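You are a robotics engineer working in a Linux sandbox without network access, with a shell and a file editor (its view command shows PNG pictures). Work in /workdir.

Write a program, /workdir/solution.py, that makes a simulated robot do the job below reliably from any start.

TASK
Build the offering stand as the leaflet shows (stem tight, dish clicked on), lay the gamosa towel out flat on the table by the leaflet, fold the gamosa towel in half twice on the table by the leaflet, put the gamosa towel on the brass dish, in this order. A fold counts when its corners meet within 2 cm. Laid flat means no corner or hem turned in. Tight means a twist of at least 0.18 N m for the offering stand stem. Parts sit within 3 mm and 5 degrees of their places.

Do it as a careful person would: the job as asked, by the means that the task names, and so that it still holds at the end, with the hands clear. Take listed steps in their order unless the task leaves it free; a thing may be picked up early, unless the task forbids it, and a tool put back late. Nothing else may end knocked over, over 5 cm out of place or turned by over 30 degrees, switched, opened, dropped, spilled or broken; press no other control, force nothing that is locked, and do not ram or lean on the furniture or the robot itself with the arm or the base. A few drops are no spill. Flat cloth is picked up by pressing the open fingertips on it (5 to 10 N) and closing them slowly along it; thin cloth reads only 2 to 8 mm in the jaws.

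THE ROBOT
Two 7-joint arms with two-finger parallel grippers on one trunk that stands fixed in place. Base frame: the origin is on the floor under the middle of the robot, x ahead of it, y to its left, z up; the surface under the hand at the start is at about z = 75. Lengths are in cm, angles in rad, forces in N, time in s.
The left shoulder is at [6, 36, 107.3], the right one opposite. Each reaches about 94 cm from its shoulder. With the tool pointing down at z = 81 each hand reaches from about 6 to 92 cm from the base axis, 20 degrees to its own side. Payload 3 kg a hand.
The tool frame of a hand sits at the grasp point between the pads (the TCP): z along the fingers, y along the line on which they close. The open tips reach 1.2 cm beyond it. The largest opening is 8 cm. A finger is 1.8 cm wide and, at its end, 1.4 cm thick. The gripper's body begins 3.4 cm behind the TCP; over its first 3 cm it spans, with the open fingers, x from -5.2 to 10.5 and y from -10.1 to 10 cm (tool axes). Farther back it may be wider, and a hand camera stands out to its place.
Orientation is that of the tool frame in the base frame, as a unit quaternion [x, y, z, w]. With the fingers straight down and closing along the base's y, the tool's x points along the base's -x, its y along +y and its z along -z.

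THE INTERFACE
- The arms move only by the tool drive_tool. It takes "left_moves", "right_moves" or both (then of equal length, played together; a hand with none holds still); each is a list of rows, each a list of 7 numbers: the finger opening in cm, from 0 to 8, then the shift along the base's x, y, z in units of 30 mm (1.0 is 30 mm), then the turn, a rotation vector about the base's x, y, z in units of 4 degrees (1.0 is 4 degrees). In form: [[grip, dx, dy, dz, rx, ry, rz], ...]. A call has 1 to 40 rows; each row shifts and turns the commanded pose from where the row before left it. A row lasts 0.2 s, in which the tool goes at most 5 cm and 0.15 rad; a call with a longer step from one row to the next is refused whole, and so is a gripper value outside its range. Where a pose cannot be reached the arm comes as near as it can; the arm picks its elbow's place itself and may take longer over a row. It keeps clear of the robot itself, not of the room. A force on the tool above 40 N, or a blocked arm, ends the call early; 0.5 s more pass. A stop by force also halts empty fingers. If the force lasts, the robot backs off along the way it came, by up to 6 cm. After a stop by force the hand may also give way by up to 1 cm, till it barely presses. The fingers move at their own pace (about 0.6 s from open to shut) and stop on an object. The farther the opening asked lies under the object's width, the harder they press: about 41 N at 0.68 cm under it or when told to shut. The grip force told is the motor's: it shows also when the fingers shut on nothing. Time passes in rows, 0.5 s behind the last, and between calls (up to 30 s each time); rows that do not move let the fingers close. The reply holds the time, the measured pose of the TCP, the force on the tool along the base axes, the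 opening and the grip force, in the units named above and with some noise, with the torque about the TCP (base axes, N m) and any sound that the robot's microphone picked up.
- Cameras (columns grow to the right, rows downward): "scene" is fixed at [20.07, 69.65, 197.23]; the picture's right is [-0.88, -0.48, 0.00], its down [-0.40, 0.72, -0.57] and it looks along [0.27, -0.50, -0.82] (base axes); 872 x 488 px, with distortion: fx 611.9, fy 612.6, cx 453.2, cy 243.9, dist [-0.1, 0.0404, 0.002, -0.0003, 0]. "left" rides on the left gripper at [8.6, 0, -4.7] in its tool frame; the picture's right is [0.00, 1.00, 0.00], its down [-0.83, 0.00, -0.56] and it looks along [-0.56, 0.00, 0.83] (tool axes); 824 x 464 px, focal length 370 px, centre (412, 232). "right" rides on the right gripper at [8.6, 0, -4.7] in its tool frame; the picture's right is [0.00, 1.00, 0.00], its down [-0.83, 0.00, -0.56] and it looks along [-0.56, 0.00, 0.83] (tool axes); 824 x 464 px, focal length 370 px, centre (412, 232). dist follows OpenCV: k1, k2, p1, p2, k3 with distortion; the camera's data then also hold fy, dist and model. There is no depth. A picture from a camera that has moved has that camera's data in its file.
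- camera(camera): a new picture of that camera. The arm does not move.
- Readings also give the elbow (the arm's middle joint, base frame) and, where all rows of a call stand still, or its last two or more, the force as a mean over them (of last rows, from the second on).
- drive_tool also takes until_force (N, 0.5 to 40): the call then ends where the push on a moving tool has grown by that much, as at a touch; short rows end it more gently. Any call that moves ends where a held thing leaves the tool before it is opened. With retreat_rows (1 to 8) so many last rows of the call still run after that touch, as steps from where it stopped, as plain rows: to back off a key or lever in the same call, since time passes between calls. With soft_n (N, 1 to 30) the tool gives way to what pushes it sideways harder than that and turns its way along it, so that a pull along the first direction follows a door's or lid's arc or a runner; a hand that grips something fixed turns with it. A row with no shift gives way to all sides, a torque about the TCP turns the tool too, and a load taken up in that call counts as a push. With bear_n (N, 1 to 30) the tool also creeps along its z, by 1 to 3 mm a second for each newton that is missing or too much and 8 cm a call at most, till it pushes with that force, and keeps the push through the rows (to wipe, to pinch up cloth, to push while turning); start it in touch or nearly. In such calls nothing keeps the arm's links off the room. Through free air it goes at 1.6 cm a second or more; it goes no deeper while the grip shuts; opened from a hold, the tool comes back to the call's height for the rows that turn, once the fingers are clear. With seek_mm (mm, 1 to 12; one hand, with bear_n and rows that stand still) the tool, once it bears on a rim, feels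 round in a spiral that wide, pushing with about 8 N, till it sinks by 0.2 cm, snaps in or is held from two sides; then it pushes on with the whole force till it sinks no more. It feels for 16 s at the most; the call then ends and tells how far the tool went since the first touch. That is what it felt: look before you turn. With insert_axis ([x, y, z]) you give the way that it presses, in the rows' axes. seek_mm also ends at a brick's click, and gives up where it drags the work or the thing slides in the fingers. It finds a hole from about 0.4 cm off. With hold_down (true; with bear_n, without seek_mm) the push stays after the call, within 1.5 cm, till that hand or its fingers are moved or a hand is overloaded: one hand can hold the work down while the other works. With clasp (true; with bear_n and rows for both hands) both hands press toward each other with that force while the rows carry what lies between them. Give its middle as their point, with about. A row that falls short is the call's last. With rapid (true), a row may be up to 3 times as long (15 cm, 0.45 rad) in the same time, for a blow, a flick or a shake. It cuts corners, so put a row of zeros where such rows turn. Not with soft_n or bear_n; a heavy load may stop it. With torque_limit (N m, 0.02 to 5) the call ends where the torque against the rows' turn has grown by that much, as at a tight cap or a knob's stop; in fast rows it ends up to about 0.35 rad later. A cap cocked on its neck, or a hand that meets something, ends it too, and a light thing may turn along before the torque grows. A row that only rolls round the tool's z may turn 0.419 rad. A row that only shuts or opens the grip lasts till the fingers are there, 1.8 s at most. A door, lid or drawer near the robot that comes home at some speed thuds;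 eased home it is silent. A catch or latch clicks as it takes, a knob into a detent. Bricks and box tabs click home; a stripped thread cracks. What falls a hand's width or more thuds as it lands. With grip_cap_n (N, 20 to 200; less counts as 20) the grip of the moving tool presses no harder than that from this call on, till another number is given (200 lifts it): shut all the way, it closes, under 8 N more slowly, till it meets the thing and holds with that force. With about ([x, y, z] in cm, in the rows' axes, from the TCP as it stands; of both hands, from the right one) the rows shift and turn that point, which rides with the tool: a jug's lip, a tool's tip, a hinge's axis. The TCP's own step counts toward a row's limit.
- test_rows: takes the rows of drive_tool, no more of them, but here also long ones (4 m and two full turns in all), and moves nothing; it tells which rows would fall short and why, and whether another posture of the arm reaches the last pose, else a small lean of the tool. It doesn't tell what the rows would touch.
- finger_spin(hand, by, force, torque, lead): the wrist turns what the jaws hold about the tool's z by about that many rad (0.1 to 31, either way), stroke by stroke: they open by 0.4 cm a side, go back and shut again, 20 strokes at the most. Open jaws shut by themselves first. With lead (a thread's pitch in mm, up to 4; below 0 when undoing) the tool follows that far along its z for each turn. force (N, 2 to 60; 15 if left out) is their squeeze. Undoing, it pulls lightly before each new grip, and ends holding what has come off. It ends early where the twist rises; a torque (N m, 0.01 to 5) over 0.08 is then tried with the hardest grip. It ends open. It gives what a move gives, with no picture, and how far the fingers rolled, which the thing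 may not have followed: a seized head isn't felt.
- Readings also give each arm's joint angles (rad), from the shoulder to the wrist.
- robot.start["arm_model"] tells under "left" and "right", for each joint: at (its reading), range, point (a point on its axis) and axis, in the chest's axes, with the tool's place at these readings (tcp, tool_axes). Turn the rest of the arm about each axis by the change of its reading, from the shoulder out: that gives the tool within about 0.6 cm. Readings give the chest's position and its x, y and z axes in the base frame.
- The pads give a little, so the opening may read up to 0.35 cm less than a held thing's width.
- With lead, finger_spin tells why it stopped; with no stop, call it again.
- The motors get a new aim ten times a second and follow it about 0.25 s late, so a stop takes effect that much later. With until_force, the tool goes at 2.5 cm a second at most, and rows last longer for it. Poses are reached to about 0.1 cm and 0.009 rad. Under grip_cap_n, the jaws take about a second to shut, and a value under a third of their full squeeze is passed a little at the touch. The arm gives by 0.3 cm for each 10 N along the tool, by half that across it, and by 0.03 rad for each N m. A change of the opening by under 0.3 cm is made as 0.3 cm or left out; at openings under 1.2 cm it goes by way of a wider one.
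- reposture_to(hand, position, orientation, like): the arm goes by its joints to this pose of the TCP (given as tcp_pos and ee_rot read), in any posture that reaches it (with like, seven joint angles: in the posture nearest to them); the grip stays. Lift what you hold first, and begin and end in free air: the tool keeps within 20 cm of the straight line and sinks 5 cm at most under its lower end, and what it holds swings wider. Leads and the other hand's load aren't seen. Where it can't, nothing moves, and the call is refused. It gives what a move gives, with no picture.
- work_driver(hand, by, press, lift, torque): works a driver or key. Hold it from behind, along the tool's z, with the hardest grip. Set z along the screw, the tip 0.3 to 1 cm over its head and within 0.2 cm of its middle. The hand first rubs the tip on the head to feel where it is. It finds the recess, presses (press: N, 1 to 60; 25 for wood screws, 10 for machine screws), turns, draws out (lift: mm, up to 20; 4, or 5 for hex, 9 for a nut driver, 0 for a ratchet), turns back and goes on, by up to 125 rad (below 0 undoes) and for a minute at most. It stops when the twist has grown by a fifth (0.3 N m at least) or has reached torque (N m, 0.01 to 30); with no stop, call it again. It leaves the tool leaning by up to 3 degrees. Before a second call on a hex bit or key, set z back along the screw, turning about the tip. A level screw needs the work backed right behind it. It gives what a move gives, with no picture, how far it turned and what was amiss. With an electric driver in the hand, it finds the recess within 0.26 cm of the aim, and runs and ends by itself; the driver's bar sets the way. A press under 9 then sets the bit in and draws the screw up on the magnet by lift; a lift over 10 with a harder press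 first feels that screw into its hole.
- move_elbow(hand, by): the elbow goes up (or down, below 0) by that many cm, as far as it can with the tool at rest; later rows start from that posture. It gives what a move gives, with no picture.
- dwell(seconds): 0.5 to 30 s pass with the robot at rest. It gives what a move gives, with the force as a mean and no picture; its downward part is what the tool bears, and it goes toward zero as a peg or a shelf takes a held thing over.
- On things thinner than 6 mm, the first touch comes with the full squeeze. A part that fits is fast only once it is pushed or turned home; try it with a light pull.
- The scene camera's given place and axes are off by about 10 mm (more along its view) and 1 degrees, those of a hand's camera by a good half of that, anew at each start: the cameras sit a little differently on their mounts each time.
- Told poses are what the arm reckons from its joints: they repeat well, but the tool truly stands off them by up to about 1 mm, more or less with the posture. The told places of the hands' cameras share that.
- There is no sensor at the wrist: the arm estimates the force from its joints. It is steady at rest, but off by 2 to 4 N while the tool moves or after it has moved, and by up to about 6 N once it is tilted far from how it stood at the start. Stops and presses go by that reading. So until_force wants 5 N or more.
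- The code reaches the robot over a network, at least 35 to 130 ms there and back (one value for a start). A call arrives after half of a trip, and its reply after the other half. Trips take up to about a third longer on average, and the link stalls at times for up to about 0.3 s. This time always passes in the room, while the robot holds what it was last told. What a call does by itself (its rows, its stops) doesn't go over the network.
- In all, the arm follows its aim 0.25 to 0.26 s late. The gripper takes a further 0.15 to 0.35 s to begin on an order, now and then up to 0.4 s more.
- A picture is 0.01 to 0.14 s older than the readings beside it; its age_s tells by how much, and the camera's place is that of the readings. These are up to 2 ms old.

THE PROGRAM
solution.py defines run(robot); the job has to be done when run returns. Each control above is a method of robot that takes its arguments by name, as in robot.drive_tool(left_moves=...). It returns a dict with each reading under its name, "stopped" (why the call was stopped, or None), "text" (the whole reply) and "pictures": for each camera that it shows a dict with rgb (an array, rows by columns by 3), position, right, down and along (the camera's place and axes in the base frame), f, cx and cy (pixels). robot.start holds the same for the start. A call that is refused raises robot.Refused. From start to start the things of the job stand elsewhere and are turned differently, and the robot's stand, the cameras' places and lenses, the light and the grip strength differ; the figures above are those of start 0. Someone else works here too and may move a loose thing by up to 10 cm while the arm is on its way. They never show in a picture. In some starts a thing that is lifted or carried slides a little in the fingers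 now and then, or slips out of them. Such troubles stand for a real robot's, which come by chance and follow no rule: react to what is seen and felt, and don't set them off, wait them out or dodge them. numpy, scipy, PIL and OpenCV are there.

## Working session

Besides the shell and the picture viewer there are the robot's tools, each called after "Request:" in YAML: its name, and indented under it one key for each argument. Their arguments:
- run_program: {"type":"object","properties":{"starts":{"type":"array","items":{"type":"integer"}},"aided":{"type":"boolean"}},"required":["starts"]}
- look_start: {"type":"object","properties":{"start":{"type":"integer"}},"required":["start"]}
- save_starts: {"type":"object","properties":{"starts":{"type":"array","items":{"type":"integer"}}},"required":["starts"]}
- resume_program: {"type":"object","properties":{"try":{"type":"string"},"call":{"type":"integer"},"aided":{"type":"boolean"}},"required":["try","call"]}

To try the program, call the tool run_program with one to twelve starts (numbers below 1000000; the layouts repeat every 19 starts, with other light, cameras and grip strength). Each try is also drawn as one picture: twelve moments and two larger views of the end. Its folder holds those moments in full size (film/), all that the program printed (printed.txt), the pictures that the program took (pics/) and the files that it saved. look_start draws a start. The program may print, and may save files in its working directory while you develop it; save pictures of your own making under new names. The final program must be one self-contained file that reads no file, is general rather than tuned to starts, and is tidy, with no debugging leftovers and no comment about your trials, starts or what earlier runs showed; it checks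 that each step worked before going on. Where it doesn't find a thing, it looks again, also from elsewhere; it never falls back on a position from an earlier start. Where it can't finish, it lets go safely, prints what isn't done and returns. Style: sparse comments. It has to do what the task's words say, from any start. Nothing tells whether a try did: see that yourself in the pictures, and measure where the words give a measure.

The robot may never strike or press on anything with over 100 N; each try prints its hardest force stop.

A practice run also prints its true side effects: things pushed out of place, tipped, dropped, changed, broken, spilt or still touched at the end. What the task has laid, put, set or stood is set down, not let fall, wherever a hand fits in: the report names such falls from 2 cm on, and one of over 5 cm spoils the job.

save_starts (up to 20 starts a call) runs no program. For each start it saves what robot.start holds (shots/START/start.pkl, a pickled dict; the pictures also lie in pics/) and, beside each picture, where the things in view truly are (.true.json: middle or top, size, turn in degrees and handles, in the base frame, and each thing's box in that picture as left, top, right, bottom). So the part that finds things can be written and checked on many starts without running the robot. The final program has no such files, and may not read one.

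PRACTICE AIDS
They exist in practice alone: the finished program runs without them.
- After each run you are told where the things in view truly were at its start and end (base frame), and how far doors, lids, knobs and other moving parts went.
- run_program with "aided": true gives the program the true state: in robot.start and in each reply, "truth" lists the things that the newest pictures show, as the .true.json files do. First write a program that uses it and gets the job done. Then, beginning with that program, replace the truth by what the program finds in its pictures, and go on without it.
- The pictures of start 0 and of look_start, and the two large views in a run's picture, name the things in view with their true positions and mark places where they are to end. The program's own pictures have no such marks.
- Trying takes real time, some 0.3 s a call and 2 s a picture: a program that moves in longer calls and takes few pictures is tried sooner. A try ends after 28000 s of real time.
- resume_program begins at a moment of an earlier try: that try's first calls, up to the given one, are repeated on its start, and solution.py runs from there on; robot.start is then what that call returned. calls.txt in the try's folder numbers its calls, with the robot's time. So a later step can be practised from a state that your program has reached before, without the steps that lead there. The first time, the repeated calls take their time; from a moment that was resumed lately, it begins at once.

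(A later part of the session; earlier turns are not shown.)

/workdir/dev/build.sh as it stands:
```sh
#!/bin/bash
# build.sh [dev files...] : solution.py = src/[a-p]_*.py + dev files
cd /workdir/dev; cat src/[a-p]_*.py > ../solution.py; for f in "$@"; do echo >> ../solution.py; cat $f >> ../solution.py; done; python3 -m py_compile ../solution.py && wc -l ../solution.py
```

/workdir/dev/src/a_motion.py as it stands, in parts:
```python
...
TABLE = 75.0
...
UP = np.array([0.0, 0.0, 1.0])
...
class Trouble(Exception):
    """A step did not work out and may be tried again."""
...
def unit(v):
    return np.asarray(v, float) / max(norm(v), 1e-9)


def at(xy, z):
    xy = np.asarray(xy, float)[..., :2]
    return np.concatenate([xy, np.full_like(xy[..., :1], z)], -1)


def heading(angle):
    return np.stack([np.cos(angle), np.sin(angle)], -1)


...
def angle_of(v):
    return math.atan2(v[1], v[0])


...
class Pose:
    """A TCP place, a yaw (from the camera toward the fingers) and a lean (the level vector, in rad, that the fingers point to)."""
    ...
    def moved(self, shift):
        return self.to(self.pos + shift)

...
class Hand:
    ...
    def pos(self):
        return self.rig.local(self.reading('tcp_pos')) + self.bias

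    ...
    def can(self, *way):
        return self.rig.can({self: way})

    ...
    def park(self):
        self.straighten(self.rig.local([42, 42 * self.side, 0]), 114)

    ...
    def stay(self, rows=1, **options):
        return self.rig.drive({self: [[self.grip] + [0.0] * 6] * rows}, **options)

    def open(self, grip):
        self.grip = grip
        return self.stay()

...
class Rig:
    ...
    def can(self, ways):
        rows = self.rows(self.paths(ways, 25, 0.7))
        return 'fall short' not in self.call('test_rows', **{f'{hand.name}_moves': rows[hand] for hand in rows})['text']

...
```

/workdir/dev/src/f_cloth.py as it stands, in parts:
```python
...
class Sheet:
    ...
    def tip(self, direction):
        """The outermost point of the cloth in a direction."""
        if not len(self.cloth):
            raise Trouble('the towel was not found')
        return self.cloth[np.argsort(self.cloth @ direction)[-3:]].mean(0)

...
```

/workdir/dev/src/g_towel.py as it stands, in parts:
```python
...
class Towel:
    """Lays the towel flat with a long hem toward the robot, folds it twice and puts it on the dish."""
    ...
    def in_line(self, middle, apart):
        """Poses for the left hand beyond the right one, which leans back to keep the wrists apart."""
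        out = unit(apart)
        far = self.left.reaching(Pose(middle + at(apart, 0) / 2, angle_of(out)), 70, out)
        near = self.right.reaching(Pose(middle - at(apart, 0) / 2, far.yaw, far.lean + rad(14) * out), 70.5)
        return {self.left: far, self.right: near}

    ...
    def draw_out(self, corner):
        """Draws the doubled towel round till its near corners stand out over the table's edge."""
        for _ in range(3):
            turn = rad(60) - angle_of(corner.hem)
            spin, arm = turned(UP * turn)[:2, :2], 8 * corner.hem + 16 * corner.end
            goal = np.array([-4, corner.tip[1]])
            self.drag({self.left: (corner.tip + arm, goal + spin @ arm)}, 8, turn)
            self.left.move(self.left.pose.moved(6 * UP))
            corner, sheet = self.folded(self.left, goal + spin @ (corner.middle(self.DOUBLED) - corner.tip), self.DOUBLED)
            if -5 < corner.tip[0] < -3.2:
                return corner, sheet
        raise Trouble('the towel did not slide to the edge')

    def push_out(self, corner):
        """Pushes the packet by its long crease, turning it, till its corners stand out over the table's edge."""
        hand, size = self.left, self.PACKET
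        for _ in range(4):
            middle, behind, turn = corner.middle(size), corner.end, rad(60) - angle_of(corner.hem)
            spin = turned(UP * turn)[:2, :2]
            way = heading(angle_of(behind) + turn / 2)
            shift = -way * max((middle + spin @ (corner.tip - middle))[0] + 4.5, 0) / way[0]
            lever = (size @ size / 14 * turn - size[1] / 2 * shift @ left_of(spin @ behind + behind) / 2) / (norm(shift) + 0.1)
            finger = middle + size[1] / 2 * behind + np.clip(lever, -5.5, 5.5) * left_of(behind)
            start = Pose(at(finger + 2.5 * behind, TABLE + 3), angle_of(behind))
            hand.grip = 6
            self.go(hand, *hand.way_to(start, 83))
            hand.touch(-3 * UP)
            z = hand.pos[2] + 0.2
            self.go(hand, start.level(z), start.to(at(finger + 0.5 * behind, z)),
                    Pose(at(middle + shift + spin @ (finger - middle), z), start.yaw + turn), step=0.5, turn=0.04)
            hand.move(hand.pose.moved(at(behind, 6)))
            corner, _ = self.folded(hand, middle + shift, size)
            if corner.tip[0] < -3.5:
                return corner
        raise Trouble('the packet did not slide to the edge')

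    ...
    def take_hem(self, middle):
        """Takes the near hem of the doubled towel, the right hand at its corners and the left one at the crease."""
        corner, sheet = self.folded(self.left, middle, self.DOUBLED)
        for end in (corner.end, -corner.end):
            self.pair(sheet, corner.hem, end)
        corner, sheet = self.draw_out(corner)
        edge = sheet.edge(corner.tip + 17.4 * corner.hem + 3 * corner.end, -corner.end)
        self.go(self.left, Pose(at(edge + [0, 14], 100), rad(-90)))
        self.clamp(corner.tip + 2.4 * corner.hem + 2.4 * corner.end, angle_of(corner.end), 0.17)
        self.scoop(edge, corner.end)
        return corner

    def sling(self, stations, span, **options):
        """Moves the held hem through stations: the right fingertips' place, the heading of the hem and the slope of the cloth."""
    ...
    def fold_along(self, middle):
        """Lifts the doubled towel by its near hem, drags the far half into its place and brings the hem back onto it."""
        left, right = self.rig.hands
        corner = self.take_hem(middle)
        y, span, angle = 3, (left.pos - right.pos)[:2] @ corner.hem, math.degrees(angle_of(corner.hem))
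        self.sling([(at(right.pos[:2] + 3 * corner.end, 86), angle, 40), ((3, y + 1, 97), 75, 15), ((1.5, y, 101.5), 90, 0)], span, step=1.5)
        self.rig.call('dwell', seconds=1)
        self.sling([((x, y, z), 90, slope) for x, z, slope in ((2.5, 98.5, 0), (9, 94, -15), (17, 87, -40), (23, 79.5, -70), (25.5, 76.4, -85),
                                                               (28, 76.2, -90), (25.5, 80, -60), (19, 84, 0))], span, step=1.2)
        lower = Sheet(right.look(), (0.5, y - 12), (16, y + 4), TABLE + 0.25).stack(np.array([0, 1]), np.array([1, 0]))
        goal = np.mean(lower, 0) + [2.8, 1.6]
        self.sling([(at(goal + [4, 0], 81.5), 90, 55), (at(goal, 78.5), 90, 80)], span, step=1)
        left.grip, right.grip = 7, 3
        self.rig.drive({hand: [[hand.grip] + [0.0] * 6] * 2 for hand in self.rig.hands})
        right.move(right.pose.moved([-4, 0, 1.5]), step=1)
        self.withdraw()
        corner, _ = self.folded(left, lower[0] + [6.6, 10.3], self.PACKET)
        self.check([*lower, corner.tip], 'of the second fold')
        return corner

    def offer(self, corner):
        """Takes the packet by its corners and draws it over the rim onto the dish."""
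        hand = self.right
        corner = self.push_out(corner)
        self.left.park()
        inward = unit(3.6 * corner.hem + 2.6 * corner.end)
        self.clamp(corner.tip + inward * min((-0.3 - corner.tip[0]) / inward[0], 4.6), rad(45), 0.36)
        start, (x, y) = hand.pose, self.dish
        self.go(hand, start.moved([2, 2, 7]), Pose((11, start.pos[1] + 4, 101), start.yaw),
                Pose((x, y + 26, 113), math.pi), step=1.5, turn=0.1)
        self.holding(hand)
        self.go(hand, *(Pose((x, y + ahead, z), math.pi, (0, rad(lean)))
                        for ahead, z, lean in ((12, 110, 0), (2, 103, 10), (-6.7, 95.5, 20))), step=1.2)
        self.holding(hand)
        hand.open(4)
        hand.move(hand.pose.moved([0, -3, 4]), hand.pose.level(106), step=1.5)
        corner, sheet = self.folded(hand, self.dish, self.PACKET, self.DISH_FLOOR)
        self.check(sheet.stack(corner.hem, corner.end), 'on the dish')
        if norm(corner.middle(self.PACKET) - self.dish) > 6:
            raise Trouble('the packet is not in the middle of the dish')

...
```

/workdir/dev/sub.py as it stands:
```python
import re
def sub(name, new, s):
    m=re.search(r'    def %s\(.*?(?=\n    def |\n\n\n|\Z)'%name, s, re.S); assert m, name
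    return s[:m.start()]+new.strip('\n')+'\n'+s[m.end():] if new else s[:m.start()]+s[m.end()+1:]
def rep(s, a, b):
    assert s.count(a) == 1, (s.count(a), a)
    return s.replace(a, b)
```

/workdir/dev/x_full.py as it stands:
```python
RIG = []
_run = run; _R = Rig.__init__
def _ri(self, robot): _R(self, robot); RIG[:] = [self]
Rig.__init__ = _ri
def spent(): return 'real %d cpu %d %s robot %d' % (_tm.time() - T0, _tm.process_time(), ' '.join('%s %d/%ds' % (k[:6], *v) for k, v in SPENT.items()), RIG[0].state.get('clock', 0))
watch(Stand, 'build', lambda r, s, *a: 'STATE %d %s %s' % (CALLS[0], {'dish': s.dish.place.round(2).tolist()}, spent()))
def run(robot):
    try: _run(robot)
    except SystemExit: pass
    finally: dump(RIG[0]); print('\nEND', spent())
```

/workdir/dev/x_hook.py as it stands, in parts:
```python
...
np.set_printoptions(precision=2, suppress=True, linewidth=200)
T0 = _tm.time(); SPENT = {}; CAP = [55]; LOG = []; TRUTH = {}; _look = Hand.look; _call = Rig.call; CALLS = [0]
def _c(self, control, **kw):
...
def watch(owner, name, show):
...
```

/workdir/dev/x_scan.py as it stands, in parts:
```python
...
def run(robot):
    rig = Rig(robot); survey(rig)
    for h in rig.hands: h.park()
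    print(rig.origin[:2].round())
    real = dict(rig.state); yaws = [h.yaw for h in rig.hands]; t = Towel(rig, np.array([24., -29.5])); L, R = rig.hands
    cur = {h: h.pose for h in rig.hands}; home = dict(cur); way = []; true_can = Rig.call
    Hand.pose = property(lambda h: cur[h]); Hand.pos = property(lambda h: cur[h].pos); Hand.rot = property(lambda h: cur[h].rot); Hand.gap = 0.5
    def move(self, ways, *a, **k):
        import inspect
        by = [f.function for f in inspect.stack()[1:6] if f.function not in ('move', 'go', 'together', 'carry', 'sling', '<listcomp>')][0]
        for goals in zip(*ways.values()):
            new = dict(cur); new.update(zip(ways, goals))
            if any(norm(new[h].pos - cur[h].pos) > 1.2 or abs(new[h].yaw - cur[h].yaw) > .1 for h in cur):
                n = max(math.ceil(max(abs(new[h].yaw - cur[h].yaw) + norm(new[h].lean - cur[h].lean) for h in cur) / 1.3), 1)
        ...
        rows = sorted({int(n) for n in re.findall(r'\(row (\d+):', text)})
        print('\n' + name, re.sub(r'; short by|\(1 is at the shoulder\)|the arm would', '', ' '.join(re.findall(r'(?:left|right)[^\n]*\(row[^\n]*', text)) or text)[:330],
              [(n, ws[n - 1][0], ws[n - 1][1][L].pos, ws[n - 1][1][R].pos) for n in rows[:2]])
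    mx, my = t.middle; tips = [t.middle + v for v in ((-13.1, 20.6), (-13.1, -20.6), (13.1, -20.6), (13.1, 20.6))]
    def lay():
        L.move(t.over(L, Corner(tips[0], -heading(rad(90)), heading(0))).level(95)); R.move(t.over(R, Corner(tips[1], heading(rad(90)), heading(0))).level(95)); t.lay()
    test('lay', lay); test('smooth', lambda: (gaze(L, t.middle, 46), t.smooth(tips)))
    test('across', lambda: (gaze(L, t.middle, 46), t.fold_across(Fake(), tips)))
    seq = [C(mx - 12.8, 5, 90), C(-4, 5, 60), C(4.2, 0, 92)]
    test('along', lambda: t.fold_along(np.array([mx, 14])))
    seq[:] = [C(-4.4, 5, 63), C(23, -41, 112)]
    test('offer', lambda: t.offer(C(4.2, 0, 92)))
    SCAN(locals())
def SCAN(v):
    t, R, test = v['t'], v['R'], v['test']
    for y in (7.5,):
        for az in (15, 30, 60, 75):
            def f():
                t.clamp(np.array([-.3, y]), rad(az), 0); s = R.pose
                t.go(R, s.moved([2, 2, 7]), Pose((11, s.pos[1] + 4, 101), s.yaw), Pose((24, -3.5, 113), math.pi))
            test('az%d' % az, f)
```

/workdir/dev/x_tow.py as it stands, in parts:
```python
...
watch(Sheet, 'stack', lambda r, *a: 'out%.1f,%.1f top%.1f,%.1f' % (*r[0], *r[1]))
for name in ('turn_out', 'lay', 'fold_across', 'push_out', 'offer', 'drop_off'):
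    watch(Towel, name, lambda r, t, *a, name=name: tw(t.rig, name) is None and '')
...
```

```bash
cd /workdir/dev; cp src/g_towel.py ../tmp/g_towel_122.py; python3 - <<'EOF'
from sub import *
s=open('src/g_towel.py').read()
s=rep(s,"far.lean + rad(14) * out","far.lean + rad(18) * out")
s=sub('clamp','''
    def clamp_way(self, spot, pointing):
        under = Pose(at(spot, TABLE - 0.3), pointing + rad(90), heading(pointing) * self.SLANT)
        back = under.moved(at(-3.2 * heading(pointing), 0))
        return under.moved([5, -6, 24]), back.moved(8 * UP), back, under, under.moved(3 * UP)

    def free_pointing(self, y, *angles):
        """The first direction in which the right hand can point at the table's edge without meeting the robot's body."""
        for pointing in map(rad, angles):
            if self.right.can(*self.clamp_way(np.array([-1.2, y]), pointing)):
                break
        return pointing

    def clamp(self, corner, inset, pointing, least):
        """Takes overhanging corners by their faces: the lower finger comes under them and lifts them against the upper one."""
        hand, inward = self.right, inset @ np.array([corner.hem, corner.end])
        room = 1.87 * math.cos(pointing) - 0.9 * abs(math.sin(pointing)) - 0.8 - corner.tip[0]
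        way = self.clamp_way(corner.tip + inward * min(room / inward[0], 1), pointing)
        hand.grip = 7.5
        hand.move(*way[:2])
        hand.move(*way[2:], step=0.8)
        hand.open(0)
        hand.stay(2)
        if hand.gap < least:
            raise Trouble('not all layers are in the fingers')
''',s)
s=rep(s,'''        for _ in range(3):
            turn = rad(60) - angle_of(corner.hem)
''','''        pointing = self.free_pointing(corner.tip[1], -30, -44, -58)
        for _ in range(3):
            turn = pointing - angle_of(corner.end)
''')
s=rep(s,"self.clamp(corner.tip + 2.4 * corner.hem + 2.4 * corner.end, angle_of(corner.end), 0.17)","self.clamp(corner, (2.4, 2.4), angle_of(corner.end), 0.17)")
s=rep(s,'''        corner = self.push_out(corner)
        self.left.park()
        inward = unit(3.6 * corner.hem + 2.6 * corner.end)
        self.clamp(corner.tip + inward * min((-0.3 - corner.tip[0]) / inward[0], 4.6), rad(45), 0.36)
''','''        pointing = self.free_pointing(corner.tip[1] + 6, 45, 56, 68)
        corner = self.push_out(corner, 3.4 + 1.4 * pointing)
        self.left.park()
        self.clamp(corner, (3.7, 2.7), pointing, 0.36)
''')
s=rep(s,"def push_out(self, corner):","def push_out(self, corner, overhang):")
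s=rep(s,"[0] + 4.5, 0) / way[0]","[0] + overhang, 0) / way[0]")
s=rep(s,"if corner.tip[0] < -3.5:","if corner.tip[0] < 1 - overhang:")
s=rep(s,"self.sling([(at(right.pos[:2] + 3 * corner.end, 86), angle, 40), ((3, y + 1, 97), 75, 15),","self.sling([(at(right.pos[:2] + 3 * corner.end, 86), angle, 40), ((3, y + 1, 97), angle / 2 + 45, 15),")
open('src/g_towel.py','w').write(s)
s=open('x_scan.py').read()
s=rep(s,"    seq = [C(mx - 12.8, 5, 90), C(-4, 5, 60), C(4.2, 0, 92)]","""    Towel.free_pointing = lambda s, y, *a: FP[a[0]]
    seq = [C(mx - 12.8, 5, 90), C(-4, 5, 90 + math.degrees(FP[-30])), C(4.2, 0, 92)]""")
s=rep(s,"    cur = {h","    FP = {-30: t.free_pointing(5, -30, -44, -58), 45: t.free_pointing(6, 45, 56, 68)}; print(np.degrees(list(FP.values())))\n    cur = {h")
s=rep(s,"C(-4.4, 5, 63)","C(-3.4 - 1.4 * FP[45], 5, 63)")
s=rep(s,"    SCAN(locals())\n","")
s=s[:s.index("def SCAN")]
open('x_scan.py','w').write(s)
EOF
./build.sh x_scan.py
```

```text
1753 ../solution.py
```

Request:
run_program:
  starts: [9,7,5,0,13,8]
  aided: true

```text
start 9: the program ran to its end; ended at 21 s after 28 calls; force stops 0; side effects: none; picture: runs/123_start9/film.png
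truly, at the start (base frame, cm): offering stand foot middle [50.0, -35.5, 80.3], turned -90.0 degrees; petal ring middle [35.0, -22.3, 75.6], turned 8.0 degrees; silver collar middle [35.6, -31.8, 76.0], turned -3.0 degrees; offering stand stem middle [31.3, -43.0, 77.4], turned -171.0 degrees; brass dish middle [49.0, -9.0, 76.7], turned -90.0 degrees; gamosa towel middle [42.5, 21.8, 76.9], its own corners [[36.2, 25.7, 76.1], [36.1, 12.8, 78.3], [45.0, 7.1, 76.1], [48.4, 26.8, 75.1]], 28% lying open; table by the leaflet top [49.5, -5.0, 75.0], turned -90.0 degrees; brass dish top [49.0, -9.0, 76.5], turned -90.0 degrees; offering stand leaflet middle [75.0, -5.0, 88.3], turned -90.0 degrees
truly, at the end (base frame, cm): offering stand foot middle [50.0, -35.5, 80.3], turned -90.0 degrees; petal ring middle [35.0, -22.3, 75.6], turned 8.0 degrees; silver collar middle [35.6, -31.8, 76.0], turned -3.0 degrees; offering stand stem middle [31.3, -43.0, 77.4], turned -171.0 degrees; brass dish middle [49.0, -9.0, 76.7], turned -90.0 degrees; gamosa towel middle [42.5, 21.8, 76.9], its own corners [[36.2, 25.7, 76.1], [36.1, 12.8, 78.3], [45.0, 7.1, 76.1], [48.4, 26.8, 75.1]], 28% lying open; table by the leaflet top [49.5, -5.0, 75.0], turned -90.0 degrees; brass dish top [49.0, -9.0, 76.5], turned -90.0 degrees
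[28. -4.]
[-58.  68.]
lay ok 17; smooth ok 8; across ok 22; along ok 40; 
offer right hand would fall short: row 21 (row 21: joint 7 at its end  0.5 cm and 0.0 rad; another posture of the arm reaches the last pose) [(21, 'offer', array([ 15.5,  46.7, 114. ]), array([ 24. , -36.2,  95.5]))]

start 7: the program ran to its end; ended at 19 s after 24 calls; force stops 0; side effects: none; picture: runs/123_start7/film.png
truly, at the start (base frame, cm): offering stand foot middle [54.1, -35.2, 80.3], turned -89.0 degrees; petal ring middle [42.4, -23.0, 75.6], turned 6.0 degrees; silver collar middle [40.3, -33.6, 76.0], turned 2.0 degrees; offering stand stem middle [36.5, -42.3, 77.4], turned -161.0 degrees; brass dish middle [54.0, -9.0, 76.7], turned -90.0 degrees; gamosa towel middle [47.5, 21.8, 76.9], its own corners [[41.3, 25.7, 76.1], [41.1, 12.8, 78.3], [50.0, 7.0, 76.1], [53.4, 26.8, 75.1]], 28% lying open; table by the leaflet top [54.5, -5.0, 75.0], turned -90.0 degrees; brass dish top [54.0, -9.0, 76.5], turned -90.0 degrees; offering stand leaflet middle [80.0, -5.0, 88.3], turned -90.0 degrees
truly, at the end (base frame, cm): offering stand foot middle [54.1, -35.2, 80.3], turned -89.0 degrees; petal ring middle [42.4, -23.0, 75.6], turned 6.0 degrees; silver collar middle [40.3, -33.6, 76.0], turned 2.0 degrees; offering stand stem middle [36.5, -42.3, 77.4], turned -161.0 degrees; brass dish middle [54.0, -9.0, 76.7], turned -90.0 degrees; gamosa towel middle [47.5, 21.8, 76.9], its own corners [[41.3, 25.7, 76.1], [41.1, 12.8, 78.3], [50.0, 7.0, 76.1], [53.4, 26.8, 75.1]], 28% lying open; table by the leaflet top [54.5, -5.0, 75.0], turned -90.0 degrees; brass dish top [54.0, -9.0, 76.5], turned -90.0 degrees
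[32. -5.]
[-30.  45.]
lay ok 17; smooth ok 8; across ok 22; along ok 40; offer ok 25;

start 5: the program ran to its end; ended at 19 s after 25 calls; force stops 0; side effects: none; picture: runs/123_start5/film.png
truly, at the start (base frame, cm): offering stand foot middle [61.0, -40.0, 80.3], turned -91.0 degrees; petal ring middle [43.4, -27.0, 75.6], turned 20.0 degrees; silver collar middle [43.2, -37.3, 76.0], turned -3.0 degrees; offering stand stem middle [45.6, -47.0, 77.5], turned -105.0 degrees; brass dish middle [59.0, -14.0, 76.7], turned -90.0 degrees; gamosa towel middle [52.5, 16.8, 76.9], its own corners [[46.3, 20.7, 76.1], [46.1, 7.8, 78.3], [55.0, 2.0, 76.1], [58.4, 21.8, 75.1]], 28% lying open; table by the leaflet top [59.5, -10.0, 75.0], turned -90.0 degrees; brass dish top [59.0, -14.0, 76.5], turned -90.0 degrees; offering stand leaflet middle [85.0, -10.0, 88.3], turned -90.0 degrees
truly, at the end (base frame, cm): offering stand foot middle [61.0, -40.0, 80.3], turned -91.0 degrees; petal ring middle [43.4, -27.0, 75.6], turned 20.0 degrees; silver collar middle [43.2, -37.3, 76.0], turned -3.0 degrees; offering stand stem middle [45.6, -47.0, 77.5], turned -105.0 degrees; brass dish middle [59.0, -14.0, 76.7], turned -90.0 degrees; gamosa towel middle [52.5, 16.8, 76.9], its own corners [[46.3, 20.7, 76.1], [46.1, 7.8, 78.3], [55.0, 2.0, 76.1], [58.4, 21.8, 75.1]], 28% lying open; table by the leaflet top [59.5, -10.0, 75.0], turned -90.0 degrees; brass dish top [59.0, -14.0, 76.5], turned -90.0 degrees
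[ 38. -10.]
[-30.  56.]
lay ok 17; smooth ok 8; across ok 22; along ok 40; offer ok 26;

start 0: the program ran to its end; ended at 19 s after 24 calls; force stops 0; side effects: none; picture: runs/123_start0/film.png
truly, at the start (base frame, cm): offering stand foot middle [77.1, -29.2, 80.3], turned -91.0 degrees; petal ring middle [59.9, -17.0, 75.6], turned -21.0 degrees; silver collar middle [61.4, -27.8, 76.0], turned -9.0 degrees; offering stand stem middle [60.2, -37.5, 77.4], turned -160.0 degrees; brass dish middle [74.0, -4.0, 76.7], turned -90.0 degrees; gamosa towel middle [67.5, 26.8, 76.9], its own corners [[61.2, 30.7, 76.1], [61.1, 17.8, 78.3], [70.0, 12.1, 76.1], [73.4, 31.9, 75.1]], 28% lying open; table by the leaflet top [74.5, 0.0, 75.0], turned -90.0 degrees; brass dish top [74.0, -4.0, 76.5], turned -90.0 degrees
truly, at the end (base frame, cm): offering stand foot middle [77.1, -29.2, 80.3], turned -91.0 degrees; petal ring middle [59.9, -17.0, 75.6], turned -21.0 degrees; silver collar middle [61.4, -27.8, 76.0], turned -9.0 degrees; offering stand stem middle [60.2, -37.5, 77.4], turned -160.0 degrees; brass dish middle [74.0, -4.0, 76.7], turned -90.0 degrees; gamosa towel middle [67.5, 26.8, 76.9], its own corners [[61.2, 30.7, 76.1], [61.1, 17.8, 78.3], [70.0, 12.1, 76.1], [73.4, 31.9, 75.1]], 28% lying open; table by the leaflet top [74.5, 0.0, 75.0], turned -90.0 degrees; brass dish top [74.0, -4.0, 76.5], turned -90.0 degrees
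[52.  0.]
[-30.  45.]
lay ok 17; smooth ok 8; across ok 22; along ok 39; offer ok 25;

start 13: the program ran to its end; ended at 20 s after 24 calls; force stops 0; side effects: none; picture: runs/123_start13/film.png
truly, at the start (base frame, cm): offering stand foot middle [61.3, -19.3, 80.3], turned -89.0 degrees; petal ring middle [42.3, -7.1, 75.6], turned 2.0 degrees; silver collar middle [42.7, -18.5, 76.0], turned -10.0 degrees; offering stand stem middle [44.0, -27.7, 77.4], turned -175.0 degrees; brass dish middle [59.0, 6.0, 76.7], turned -90.0 degrees; gamosa towel middle [52.5, 36.8, 76.9], its own corners [[46.2, 40.7, 76.1], [46.1, 27.8, 78.3], [54.9, 22.1, 76.1], [58.3, 41.9, 75.1]], 28% lying open; table by the leaflet top [59.5, 10.0, 75.0], turned -90.0 degrees; brass dish top [59.0, 6.0, 76.5], turned -90.0 degrees
truly, at the end (base frame, cm): offering stand foot middle [61.3, -19.3, 80.3], turned -89.0 degrees; petal ring middle [42.3, -7.1, 75.6], turned 2.0 degrees; silver collar middle [42.7, -18.5, 76.0], turned -10.0 degrees; offering stand stem middle [44.0, -27.7, 77.4], turned -175.0 degrees; brass dish middle [59.0, 6.0, 76.7], turned -90.0 degrees; gamosa towel middle [52.5, 36.8, 76.9], its own corners [[46.2, 40.7, 76.1], [46.1, 27.8, 78.3], [54.9, 22.1, 76.1], [58.3, 41.9, 75.1]], 28% lying open; table by the leaflet top [59.5, 10.0, 75.0], turned -90.0 degrees; brass dish top [59.0, 6.0, 76.5], turned -90.0 degrees
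[38. 10.]
[-30.  45.]
lay ok 17; smooth ok 8; across ok 22; along ok 39; offer ok 25;

start 8: the program ran to its end; ended at 18 s after 24 calls; force stops 0; side effects: none; picture: runs/123_start8/film.png
truly, at the start (base frame, cm): offering stand foot middle [53.9, -29.9, 80.3], turned -87.0 degrees; petal ring middle [39.5, -19.8, 75.6], turned 3.0 degrees; silver collar middle [40.3, -27.2, 76.0], turned -9.0 degrees; offering stand stem middle [39.0, -37.1, 77.4], turned -150.0 degrees; brass dish middle [54.0, -4.0, 76.7], turned -90.0 degrees; gamosa towel middle [47.5, 26.8, 76.9], its own corners [[41.3, 30.7, 76.1], [41.1, 17.8, 78.3], [50.0, 12.0, 76.1], [53.4, 31.8, 75.1]], 28% lying open; table by the leaflet top [54.5, 0.0, 75.0], turned -90.0 degrees; brass dish top [54.0, -4.0, 76.5], turned -90.0 degrees; offering stand leaflet middle [80.0, 0.0, 88.3], turned -90.0 degrees
truly, at the end (base frame, cm): offering stand foot middle [53.9, -29.9, 80.3], turned -87.0 degrees; petal ring middle [39.5, -19.8, 75.6], turned 3.0 degrees; silver collar middle [40.3, -27.2, 76.0], turned -9.0 degrees; offering stand stem middle [39.0, -37.1, 77.4], turned -150.0 degrees; brass dish middle [54.0, -4.0, 76.7], turned -90.0 degrees; gamosa towel middle [47.5, 26.8, 76.9], its own corners [[41.3, 30.7, 76.1], [41.1, 17.8, 78.3], [50.0, 12.0, 76.1], [53.4, 31.8, 75.1]], 28% lying open; table by the leaflet top [54.5, 0.0, 75.0], turned -90.0 degrees; brass dish top [54.0, -4.0, 76.5], turned -90.0 degrees
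[32.  0.]
[-30.  45.]
lay ok 17; smooth ok 8; across ok 22; along ok 40; offer ok 25;
```

```bash
cd /workdir/dev; python3 - <<'EOF'
from sub import *
s=open('src/g_towel.py').read()
s=rep(s,"Pose((x, y + 26, 113), math.pi)","Pose((x, y + 26, 113), rad(165))")
s=rep(s,"Pose((x, y + ahead, z), math.pi, (0, rad(lean)))","Pose((x, y + ahead, z), rad(165), (0, rad(lean)))")
open('src/g_towel.py','w').write(s)
s=open('x_tow.py').read()
s=rep(s,"('turn_out', 'lay', 'fold_across', 'push_out', 'offer', 'drop_off')","('lay', 'smooth', 'fold_across', 'draw_out', 'push_out', 'offer', 'drop_off')")
s+="watch(Towel, 'turn_out', lambda *a: 'TO')\n"
open('x_tow.py','w').write(s)
EOF
sed -i 's/CAP = \[55\]/CAP = [56]/' x_hook.py; ./build.sh x_hook.py x_tow.py x_full.py; python3 -m pyflakes ../solution.py 2>/dev/null | head; python3 -c "
print([(n, n%19) for n in (152,155,153,154,156,157,165,159,160,161,167,163)])"
```

```text
1783 ../solution.py
[(152, 0), (155, 3), (153, 1), (154, 2), (156, 4), (157, 5), (165, 13), (159, 7), (160, 8), (161, 9), (167, 15), (163, 11)]
```

Request:
run_program:
  starts: [152,155,153,154,156,157,165,159,160,161,167,163]
  aided: true

```text
start 152: the program ran to its end; ended at 1028 s after 636 calls; force stops 0; side effects: none; picture: runs/124_start152/film.png
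truly, at the start (base frame, cm): offering stand foot middle [77.1, -29.3, 80.3], turned -91.0 degrees; petal ring middle [59.9, -17.0, 75.6], turned -21.0 degrees; silver collar middle [61.4, -27.8, 76.0], turned -9.0 degrees; offering stand stem middle [60.2, -37.5, 77.4], turned -160.0 degrees; brass dish middle [74.0, -4.0, 76.7], turned -90.0 degrees; gamosa towel middle [67.5, 26.8, 76.9], its own corners [[61.3, 30.7, 76.1], [61.1, 17.8, 78.3], [70.0, 12.0, 76.1], [73.4, 31.8, 75.1]], 28% lying open; table by the leaflet top [74.5, 0.0, 75.0], turned -90.0 degrees; brass dish top [74.0, -4.0, 76.5], turned -90.0 degrees
truly, at the end (base frame, cm): offering stand foot middle [77.7, -29.9, 80.3], turned -119.0 degrees; brass dish middle [77.7, -29.9, 91.8], turned -91.0 degrees; gamosa towel middle [69.4, 16.7, 75.1], its own corners [[82.2, -4.3, 75.1], [82.4, 37.2, 75.1], [55.9, 37.1, 75.5], [55.7, -3.5, 75.1]], 100% lying open; table by the leaflet top [74.5, 0.0, 75.0], turned -90.0 degrees; brass dish top [77.7, -29.9, 91.5], turned -91.0 degrees
: row 1 (row 1: the arm would meet the other arm; short by 0.8 cm and 0.0 rad)']
Starting over with the towel: a pose was out of reach.
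<30.6,37.4L0.9 4.2,38.7R0.9 2.2,-2.8L0.9 28.5,-4.5R0.8> 
  !call 370 a pose was out of reach [('r', [6.1, 12.1, 81.1], 4.39)] ['right hand out of reach, approached as far as the arm can: row 2 (row 2: the arm would meet the other arm; short by 1.7 cm and 0.0 rad)']
Starting over with the towel: a pose was out of reach.
<4.2,38.5R0.9 28.8,-4.6R0.9 30.7,37.2L0.9 2.2,-2.6L0.9> 
  !call 399 a pose was out of reach [('r', [6.1, 12.8, 80.9], 4.39)] ['right hand out of reach, approached as far as the arm can: row 2 (row 2: the arm would meet the other arm; short by 1.1 cm and 0.0 rad)']
Starting over with the towel: a pose was out of reach.

  !call 414 a pose was out of reach [('r', [6.1, 9.7, 89.5], 6.0)] ['right hand out of reach, approached as far as the arm can: row 2 (row 2: the arm would meet the other arm; short by 3.3 cm and 0.0 rad)']
<4.3,38.6R1.0 28.9,-4.6R0.9 30.4,37.3L0.9> <4.2,38.0R0.8 3.0,30.0L0.3> curl4.5,38.2:1.0 p0.24 <16.0,3.1R0.9> p0.24 TO <> curl12.7,14.9:1.0 <> curl12.8,14.8:1.0 p0.22 
 W490 15 lay 29.3,-4.1,75.1 28.2,35.5,75.1 3.4,37.6,75.6 4.2,-1.8,77.3 0.97 77.3  <3.6,37.9R0.9 29.7,-4.4R0.8 3.9,-3.2L0.8> <3.7,37.7R0.9 2.8,29.4L0.3> curl4.1,37.7:1.0 p0.26 <4.0,6.7R0.3> curl2.7,-2.0:1.0 p0.19 
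 W532 17 lay 29.9,-3.3,75.1 28.4,36.5,75.1 3.5,38.1,75.8 3.6,-2.7,75.3 1.0 75.8  <3.8,-2.9L0.9 3.7,38.5R0.9 30.3,-3.5R0.8> <3.6,38.2R0.8 3.0,29.9L0.3> curl3.8,37.8:1.0 p0.29 <3.5,-1.8L0.9 3.1,6.4R0.3> curl3.4,-1.7:1.0 p0.22 
 W570 19 lay 29.7,-4.3,75.1 29.9,37.3,75.1 3.4,37.1,75.5 3.2,-3.5,75.1 1.0 75.8  <30.2,37.5L1.0 29.9,-4.6R1.0 3.3,-3.5L0.9 3.6,37.4R0.9> 
  !call 582 a pose was out of reach [('r', [6.8, 10.1, 81.6], 4.39)] ['right hand out of reach, approached as far as the arm can: row 1 (row 1: the arm would meet the other arm; short by 0.9 cm and 0.0 rad)']
Starting over with the towel: a pose was out of reach.
<30.2,37.4L1.0 30.0,-4.5R1.0 3.3,-3.5L0.9 3.7,37.5R0.9> 
  !call 612 a pose was out of reach [('r', [6.8, 11.2, 81.2], 4.39)] ['right hand out of reach, approached as far as the arm can: row 2 (row 2: the arm would meet the other arm; short by 1.8 cm and 0.0 rad)']
Starting over with the towel: a pose was out of reach.
Not done: fold the towel and put it on the dish, and what follows it.

END real 1471 cpu 31 drive_ 440/1257s camera 82/81s repost 20/50s test_r 87/28s dwell 6/16s move_e 1/1s robot 1027

start 155: the program ran to its end; ended at 675 s after 455 calls; force stops 0; side effects: none; picture: runs/124_start155/film.png
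truly, at the start (base frame, cm): offering stand foot middle [73.2, -29.8, 80.3], turned -87.0 degrees; petal ring middle [57.4, -17.4, 75.6], turned -4.0 degrees; silver collar middle [59.5, -28.3, 76.0], turned 0.0 degrees; offering stand stem middle [56.9, -36.8, 77.4], turned -170.0 degrees; brass dish middle [74.0, -4.0, 76.7], turned -90.0 degrees; gamosa towel middle [67.5, 26.8, 76.9], its own corners [[61.2, 30.7, 76.1], [61.1, 17.8, 78.3], [70.0, 12.1, 76.1], [73.4, 31.9, 75.1]], 28% lying open; table by the leaflet top [74.5, 0.0, 75.0], turned -90.0 degrees; brass dish top [74.0, -4.0, 76.5], turned -90.0 degrees
truly, at the end (base frame, cm): offering stand foot middle [75.0, -29.4, 80.3], turned -115.0 degrees; brass dish middle [75.0, -29.4, 91.8], turned -89.0 degrees; gamosa towel middle [69.0, 17.2, 75.1], its own corners [[80.3, -4.3, 75.1], [83.0, 35.2, 76.1], [57.5, 38.7, 75.4], [53.9, -1.7, 75.3]], 98% lying open; table by the leaflet top [74.5, 0.0, 75.0], turned -90.0 degrees; brass dish top [75.0, -29.4, 91.5], turned -89.0 degrees

  !call 30 it slipped out of the fingers [('r', [5.3, -17.9, 84.5], 0.0)] []
Could not put the petal ring on the rod: it slipped out of the fingers.

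  !call 60 it slipped out of the fingers [('r', [5.2, -17.8, 84.6], 0.0)] []
Could not put the petal ring on the rod: it slipped out of the fingers.
STATE 249 {'dish': [23.02, -29.82]} real 439 cpu 20 drive_ 168/335s camera 50/48s repost 4/15s test_r 27/13s robot 375 <18.2,11.7R0.7> <18.1,12.1R0.5 9.3,17.0L0.4> p0.28 <9.1,12.6L0.9> curl9.2,12.4:1.0 <9.2,12.8L0.8 10.8,20.9R0.3> curl9.2,12.6:1.0 p0.20 
 W304 07 lay 29.0,-3.9,75.1 29.6,36.9,76.1 3.8,38.6,75.3 2.3,-2.1,75.2 1.0 76.1  <3.9,38.6R1.0 30.1,37.6L0.9 29.2,-3.7R0.9 2.5,-2.3L0.9> 
  !call 315 a pose was out of reach [('r', [6.3, 11.2, 81.6], 4.36)] ['right hand out of reach, approached as far as the arm can: row 1 (row 1: the arm would meet the other arm; short by 1.1 cm and 0.0 rad)']
Starting over with the towel: a pose was out of reach.
<4.1,38.5R1.0 28.8,-4.0R0.9 2.6,-2.2L0.9 30.4,37.6L0.9> 
  !call 343 a pose was out of reach [('r', [6.4, 12.2, 81.2], 4.36)] ['right hand out of reach, approached as far as the arm can: row 2 (row 2: the arm would meet the other arm; short by 2.1 cm and 0.0 rad)']
Starting over with the towel: a pose was out of reach.
<4.9,38.5R0.9 31.3,36.3L0.9 28.7,-4.3R0.9 2.4,-2.2L0.9> 
  !call 373 a pose was out of reach [('r', [6.5, 12.0, 81.2], 4.36)] ['right hand out of reach, approached as far as the arm can: row 2 (row 2: the arm would meet the other arm; short by 2.2 cm and 0.0 rad)']
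Starting over with the towel: a pose was out of reach.
<2.4,-2.1L0.9 4.9,38.6R0.9 31.1,36.7L0.8 28.4,-4.2R0.8> 
  !call 403 a pose was out of reach [('r', [6.4, 12.4, 81.2], 4.36)] ['right hand out of reach, approached as far as the arm can: row 2 (row 2: the arm would meet the other arm; short by 1.9 cm and 0.0 rad)']
Starting over with the towel: a pose was out of reach.
<28.7,-5.0R1.0 5.8,38.2R0.9 2.1,-2.4L0.9 32.0,35.1L0.9> 
  !call 431 a pose was out of reach [('r', [6.7, 11.0, 81.5], 4.36)] ['right hand out of reach, approached as far as the arm can: row 1 (row 1: the arm would meet the other arm; short by 0.8 cm and 0.0 rad)']
Starting over with the towel: a pose was out of reach.
Not done: fold the towel and put it on the dish, and what follows it.

END real 891 cpu 26 drive_ 289/705s camera 65/63s repost 18/53s test_r 81/30s dwell 2/6s robot 675

start 153: the program ran to its end; ended at 1490 s after 742 calls; force stops 0; side effects: none; picture: runs/124_start153/film.png
truly, at the start (base frame, cm): offering stand foot middle [70.2, -34.2, 80.3], turned -90.0 degrees; petal ring middle [55.2, -24.2, 75.6], turned 9.0 degrees; silver collar middle [54.6, -32.8, 76.0], turned -16.0 degrees; offering stand stem middle [54.5, -42.1, 77.4], turned -167.0 degrees; brass dish middle [69.0, -9.0, 76.7], turned -90.0 degrees; gamosa towel middle [62.5, 21.8, 76.9], its own corners [[56.3, 25.7, 76.1], [56.1, 12.8, 78.3], [65.0, 7.0, 76.1], [68.4, 26.8, 75.1]], 28% lying open; table by the leaflet top [69.5, -5.0, 75.0], turned -90.0 degrees; brass dish top [69.0, -9.0, 76.5], turned -90.0 degrees
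truly, at the end (base frame, cm): offering stand foot middle [70.3, -33.9, 80.3], turned -86.0 degrees; petal ring middle [70.2, -34.0, 82.0], turned 14.0 degrees; silver collar middle [70.2, -33.8, 83.6], turned -12.0 degrees; brass dish middle [70.3, -33.9, 91.8], turned -120.0 degrees; gamosa towel middle [59.5, 19.9, 76.4], its own corners [[65.0, 28.4, 76.2], [63.2, 2.9, 76.0], [59.9, 11.7, 75.1], [63.1, 26.2, 78.4]], 33% lying open; table by the leaflet top [69.5, -5.0, 75.0], turned -90.0 degrees; brass dish top [70.3, -33.9, 91.5], turned -120.0 degrees
8> 
 W445 20 smooth 29.7,-4.0,75.1 29.0,37.3,75.1 3.3,38.2,75.6 3.2,-3.1,75.2 1.0 76.2  <3.5,38.3R1.0 3.2,-3.3L0.9 29.5,-4.3R0.9 29.6,37.1L0.8> p0.22/0.22 
 W471 21 fold_across 30.1,4.7,75.1 29.1,5.4,75.3 2.5,5.8,75.1 3.6,5.0,75.5 0.53 76.8  PAIRS 1.2 1.4 tc3.6,5.0@89:1.0 out2.6,5.0 top3.6,5.0 chk1.1 out29.7,4.7 top29.7,4.7 chk0.9 tc-3.8,5.2@60:1.0 
 W481 22 draw_out 19.0,-8.0,75.1 18.5,-6.9,75.3 -2.9,6.4,71.9 -3.4,5.3,73.4 0.51 76.8  PAIRS 1.2 1.9 c0.25 l0.47 A[ 0.9 -0.1] D[ 0.6 -2.1] out6.9,-1.2 top6.9,0.3 tc6.7,-1.7@93:1.0 chk2.0 
 W512 24 packet 6.2,-1.4,75.3 6.0,0.1,75.2 7.6,0.3,77.4 8.0,-0.7,78.7 0.26 78.7  SPREAD 2.2/4.1 Starting over with the towel: the corners of the second fold are 2.0 cm apart.
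<> p0.34 
 W532 25 drop_off 23.1,45.2,75.6 16.1,29.4,77.3 15.0,29.4,80.5 16.3,28.8,81.4 0.2 81.4  PAIRS 1.7 3.4 <> p0.28 
 W548 26 drop_off 10.8,35.1,79.4 14.8,22.1,75.1 12.9,11.4,75.6 19.2,33.9,77.2 0.24 81.7  <12.9,11.3L1.0 11.0,36.3L0.9> <13.2,11.2L1.0 8.5,18.4R0.3> curl12.6,11.3:1.0 p0.25 
 W565 27 drop_off 13.7,10.4,75.1 21.6,41.4,75.1 10.3,28.9,77.6 14.5,26.5,75.1 0.3 80.1  <> p0.22 
 W581 28 drop_off 17.0,34.5,76.5 10.6,17.3,75.1 16.6,5.4,76.0 18.7,34.2,75.1 0.32 81.1  <16.8,5.1L0.9> <16.8,5.5L0.9 11.1,11.6R0.3> curl16.8,5.7:1.0 p0.25 
 W597 29 drop_off 21.0,13.4,75.3 19.9,34.9,75.1 13.9,27.2,76.7 18.9,19.5,75.1 0.28 79.6  <> p0.22 
 W611 31 drop_off 16.0,34.0,76.7 11.6,20.7,75.1 15.2,8.1,75.7 18.4,30.5,75.1 0.26 82.5  <15.2,7.8L0.7> <15.0,8.2L0.8> curl13.2,9.3:1.0 p0.25 
 W627 32 drop_off 9.1,10.8,76.6 20.4,40.4,75.1 15.0,28.2,76.2 16.4,16.5,76.6 0.3 81.0  <> p0.22 
 W641 33 drop_off 18.8,31.9,75.4 11.8,24.1,75.1 13.1,10.0,76.5 11.8,29.6,77.7 0.28 81.4  <13.1,9.5L0.7> <13.2,10.1L0.8 11.0,13.4R0.3 10.6,17.0L0.3> p0.28 
 W657 34 drop_off 13.8,10.6,76.4 22.1,32.0,75.2 13.2,28.0,77.8 14.9,22.2,76.7 0.29 80.7  <> p0.50 
 W671 35 drop_off 19.7,35.3,76.7 6.3,27.0,75.1 14.1,11.4,75.2 14.8,39.6,75.4 0.22 81.4  <> p0.43 
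 W685 36 drop_off 14.4,40.1,80.6 12.6,33.9,75.5 13.7,29.5,75.3 10.8,35.8,77.6 0.18 81.8  PAIRS 3.4 4.5 <> p0.19 
 W699 37 drop_off 13.8,6.6,75.1 14.1,33.4,75.8 20.6,29.3,75.1 10.4,6.5,75.4 0.26 79.8  <20.7,28.9R1.0> <> p0.25 <> Could not lay the towel flat: the corner was lost from sight.
<> p0.31 
 W736 39 drop_off 18.0,33.4,76.2 16.2,7.9,76.0 12.9,16.7,75.1 16.1,31.2,78.4 0.33 80.8  Not done: lay the towel flat, and what follows it.

END real 2652 cpu 34 drive_ 575/2402s camera 105/111s repost 16/35s test_r 25/11s dwell 21/59s robot 1490

start 154: the program ran to its end; ended at 677 s after 356 calls; force stops 0; side effects: none; picture: runs/124_start154/film.png
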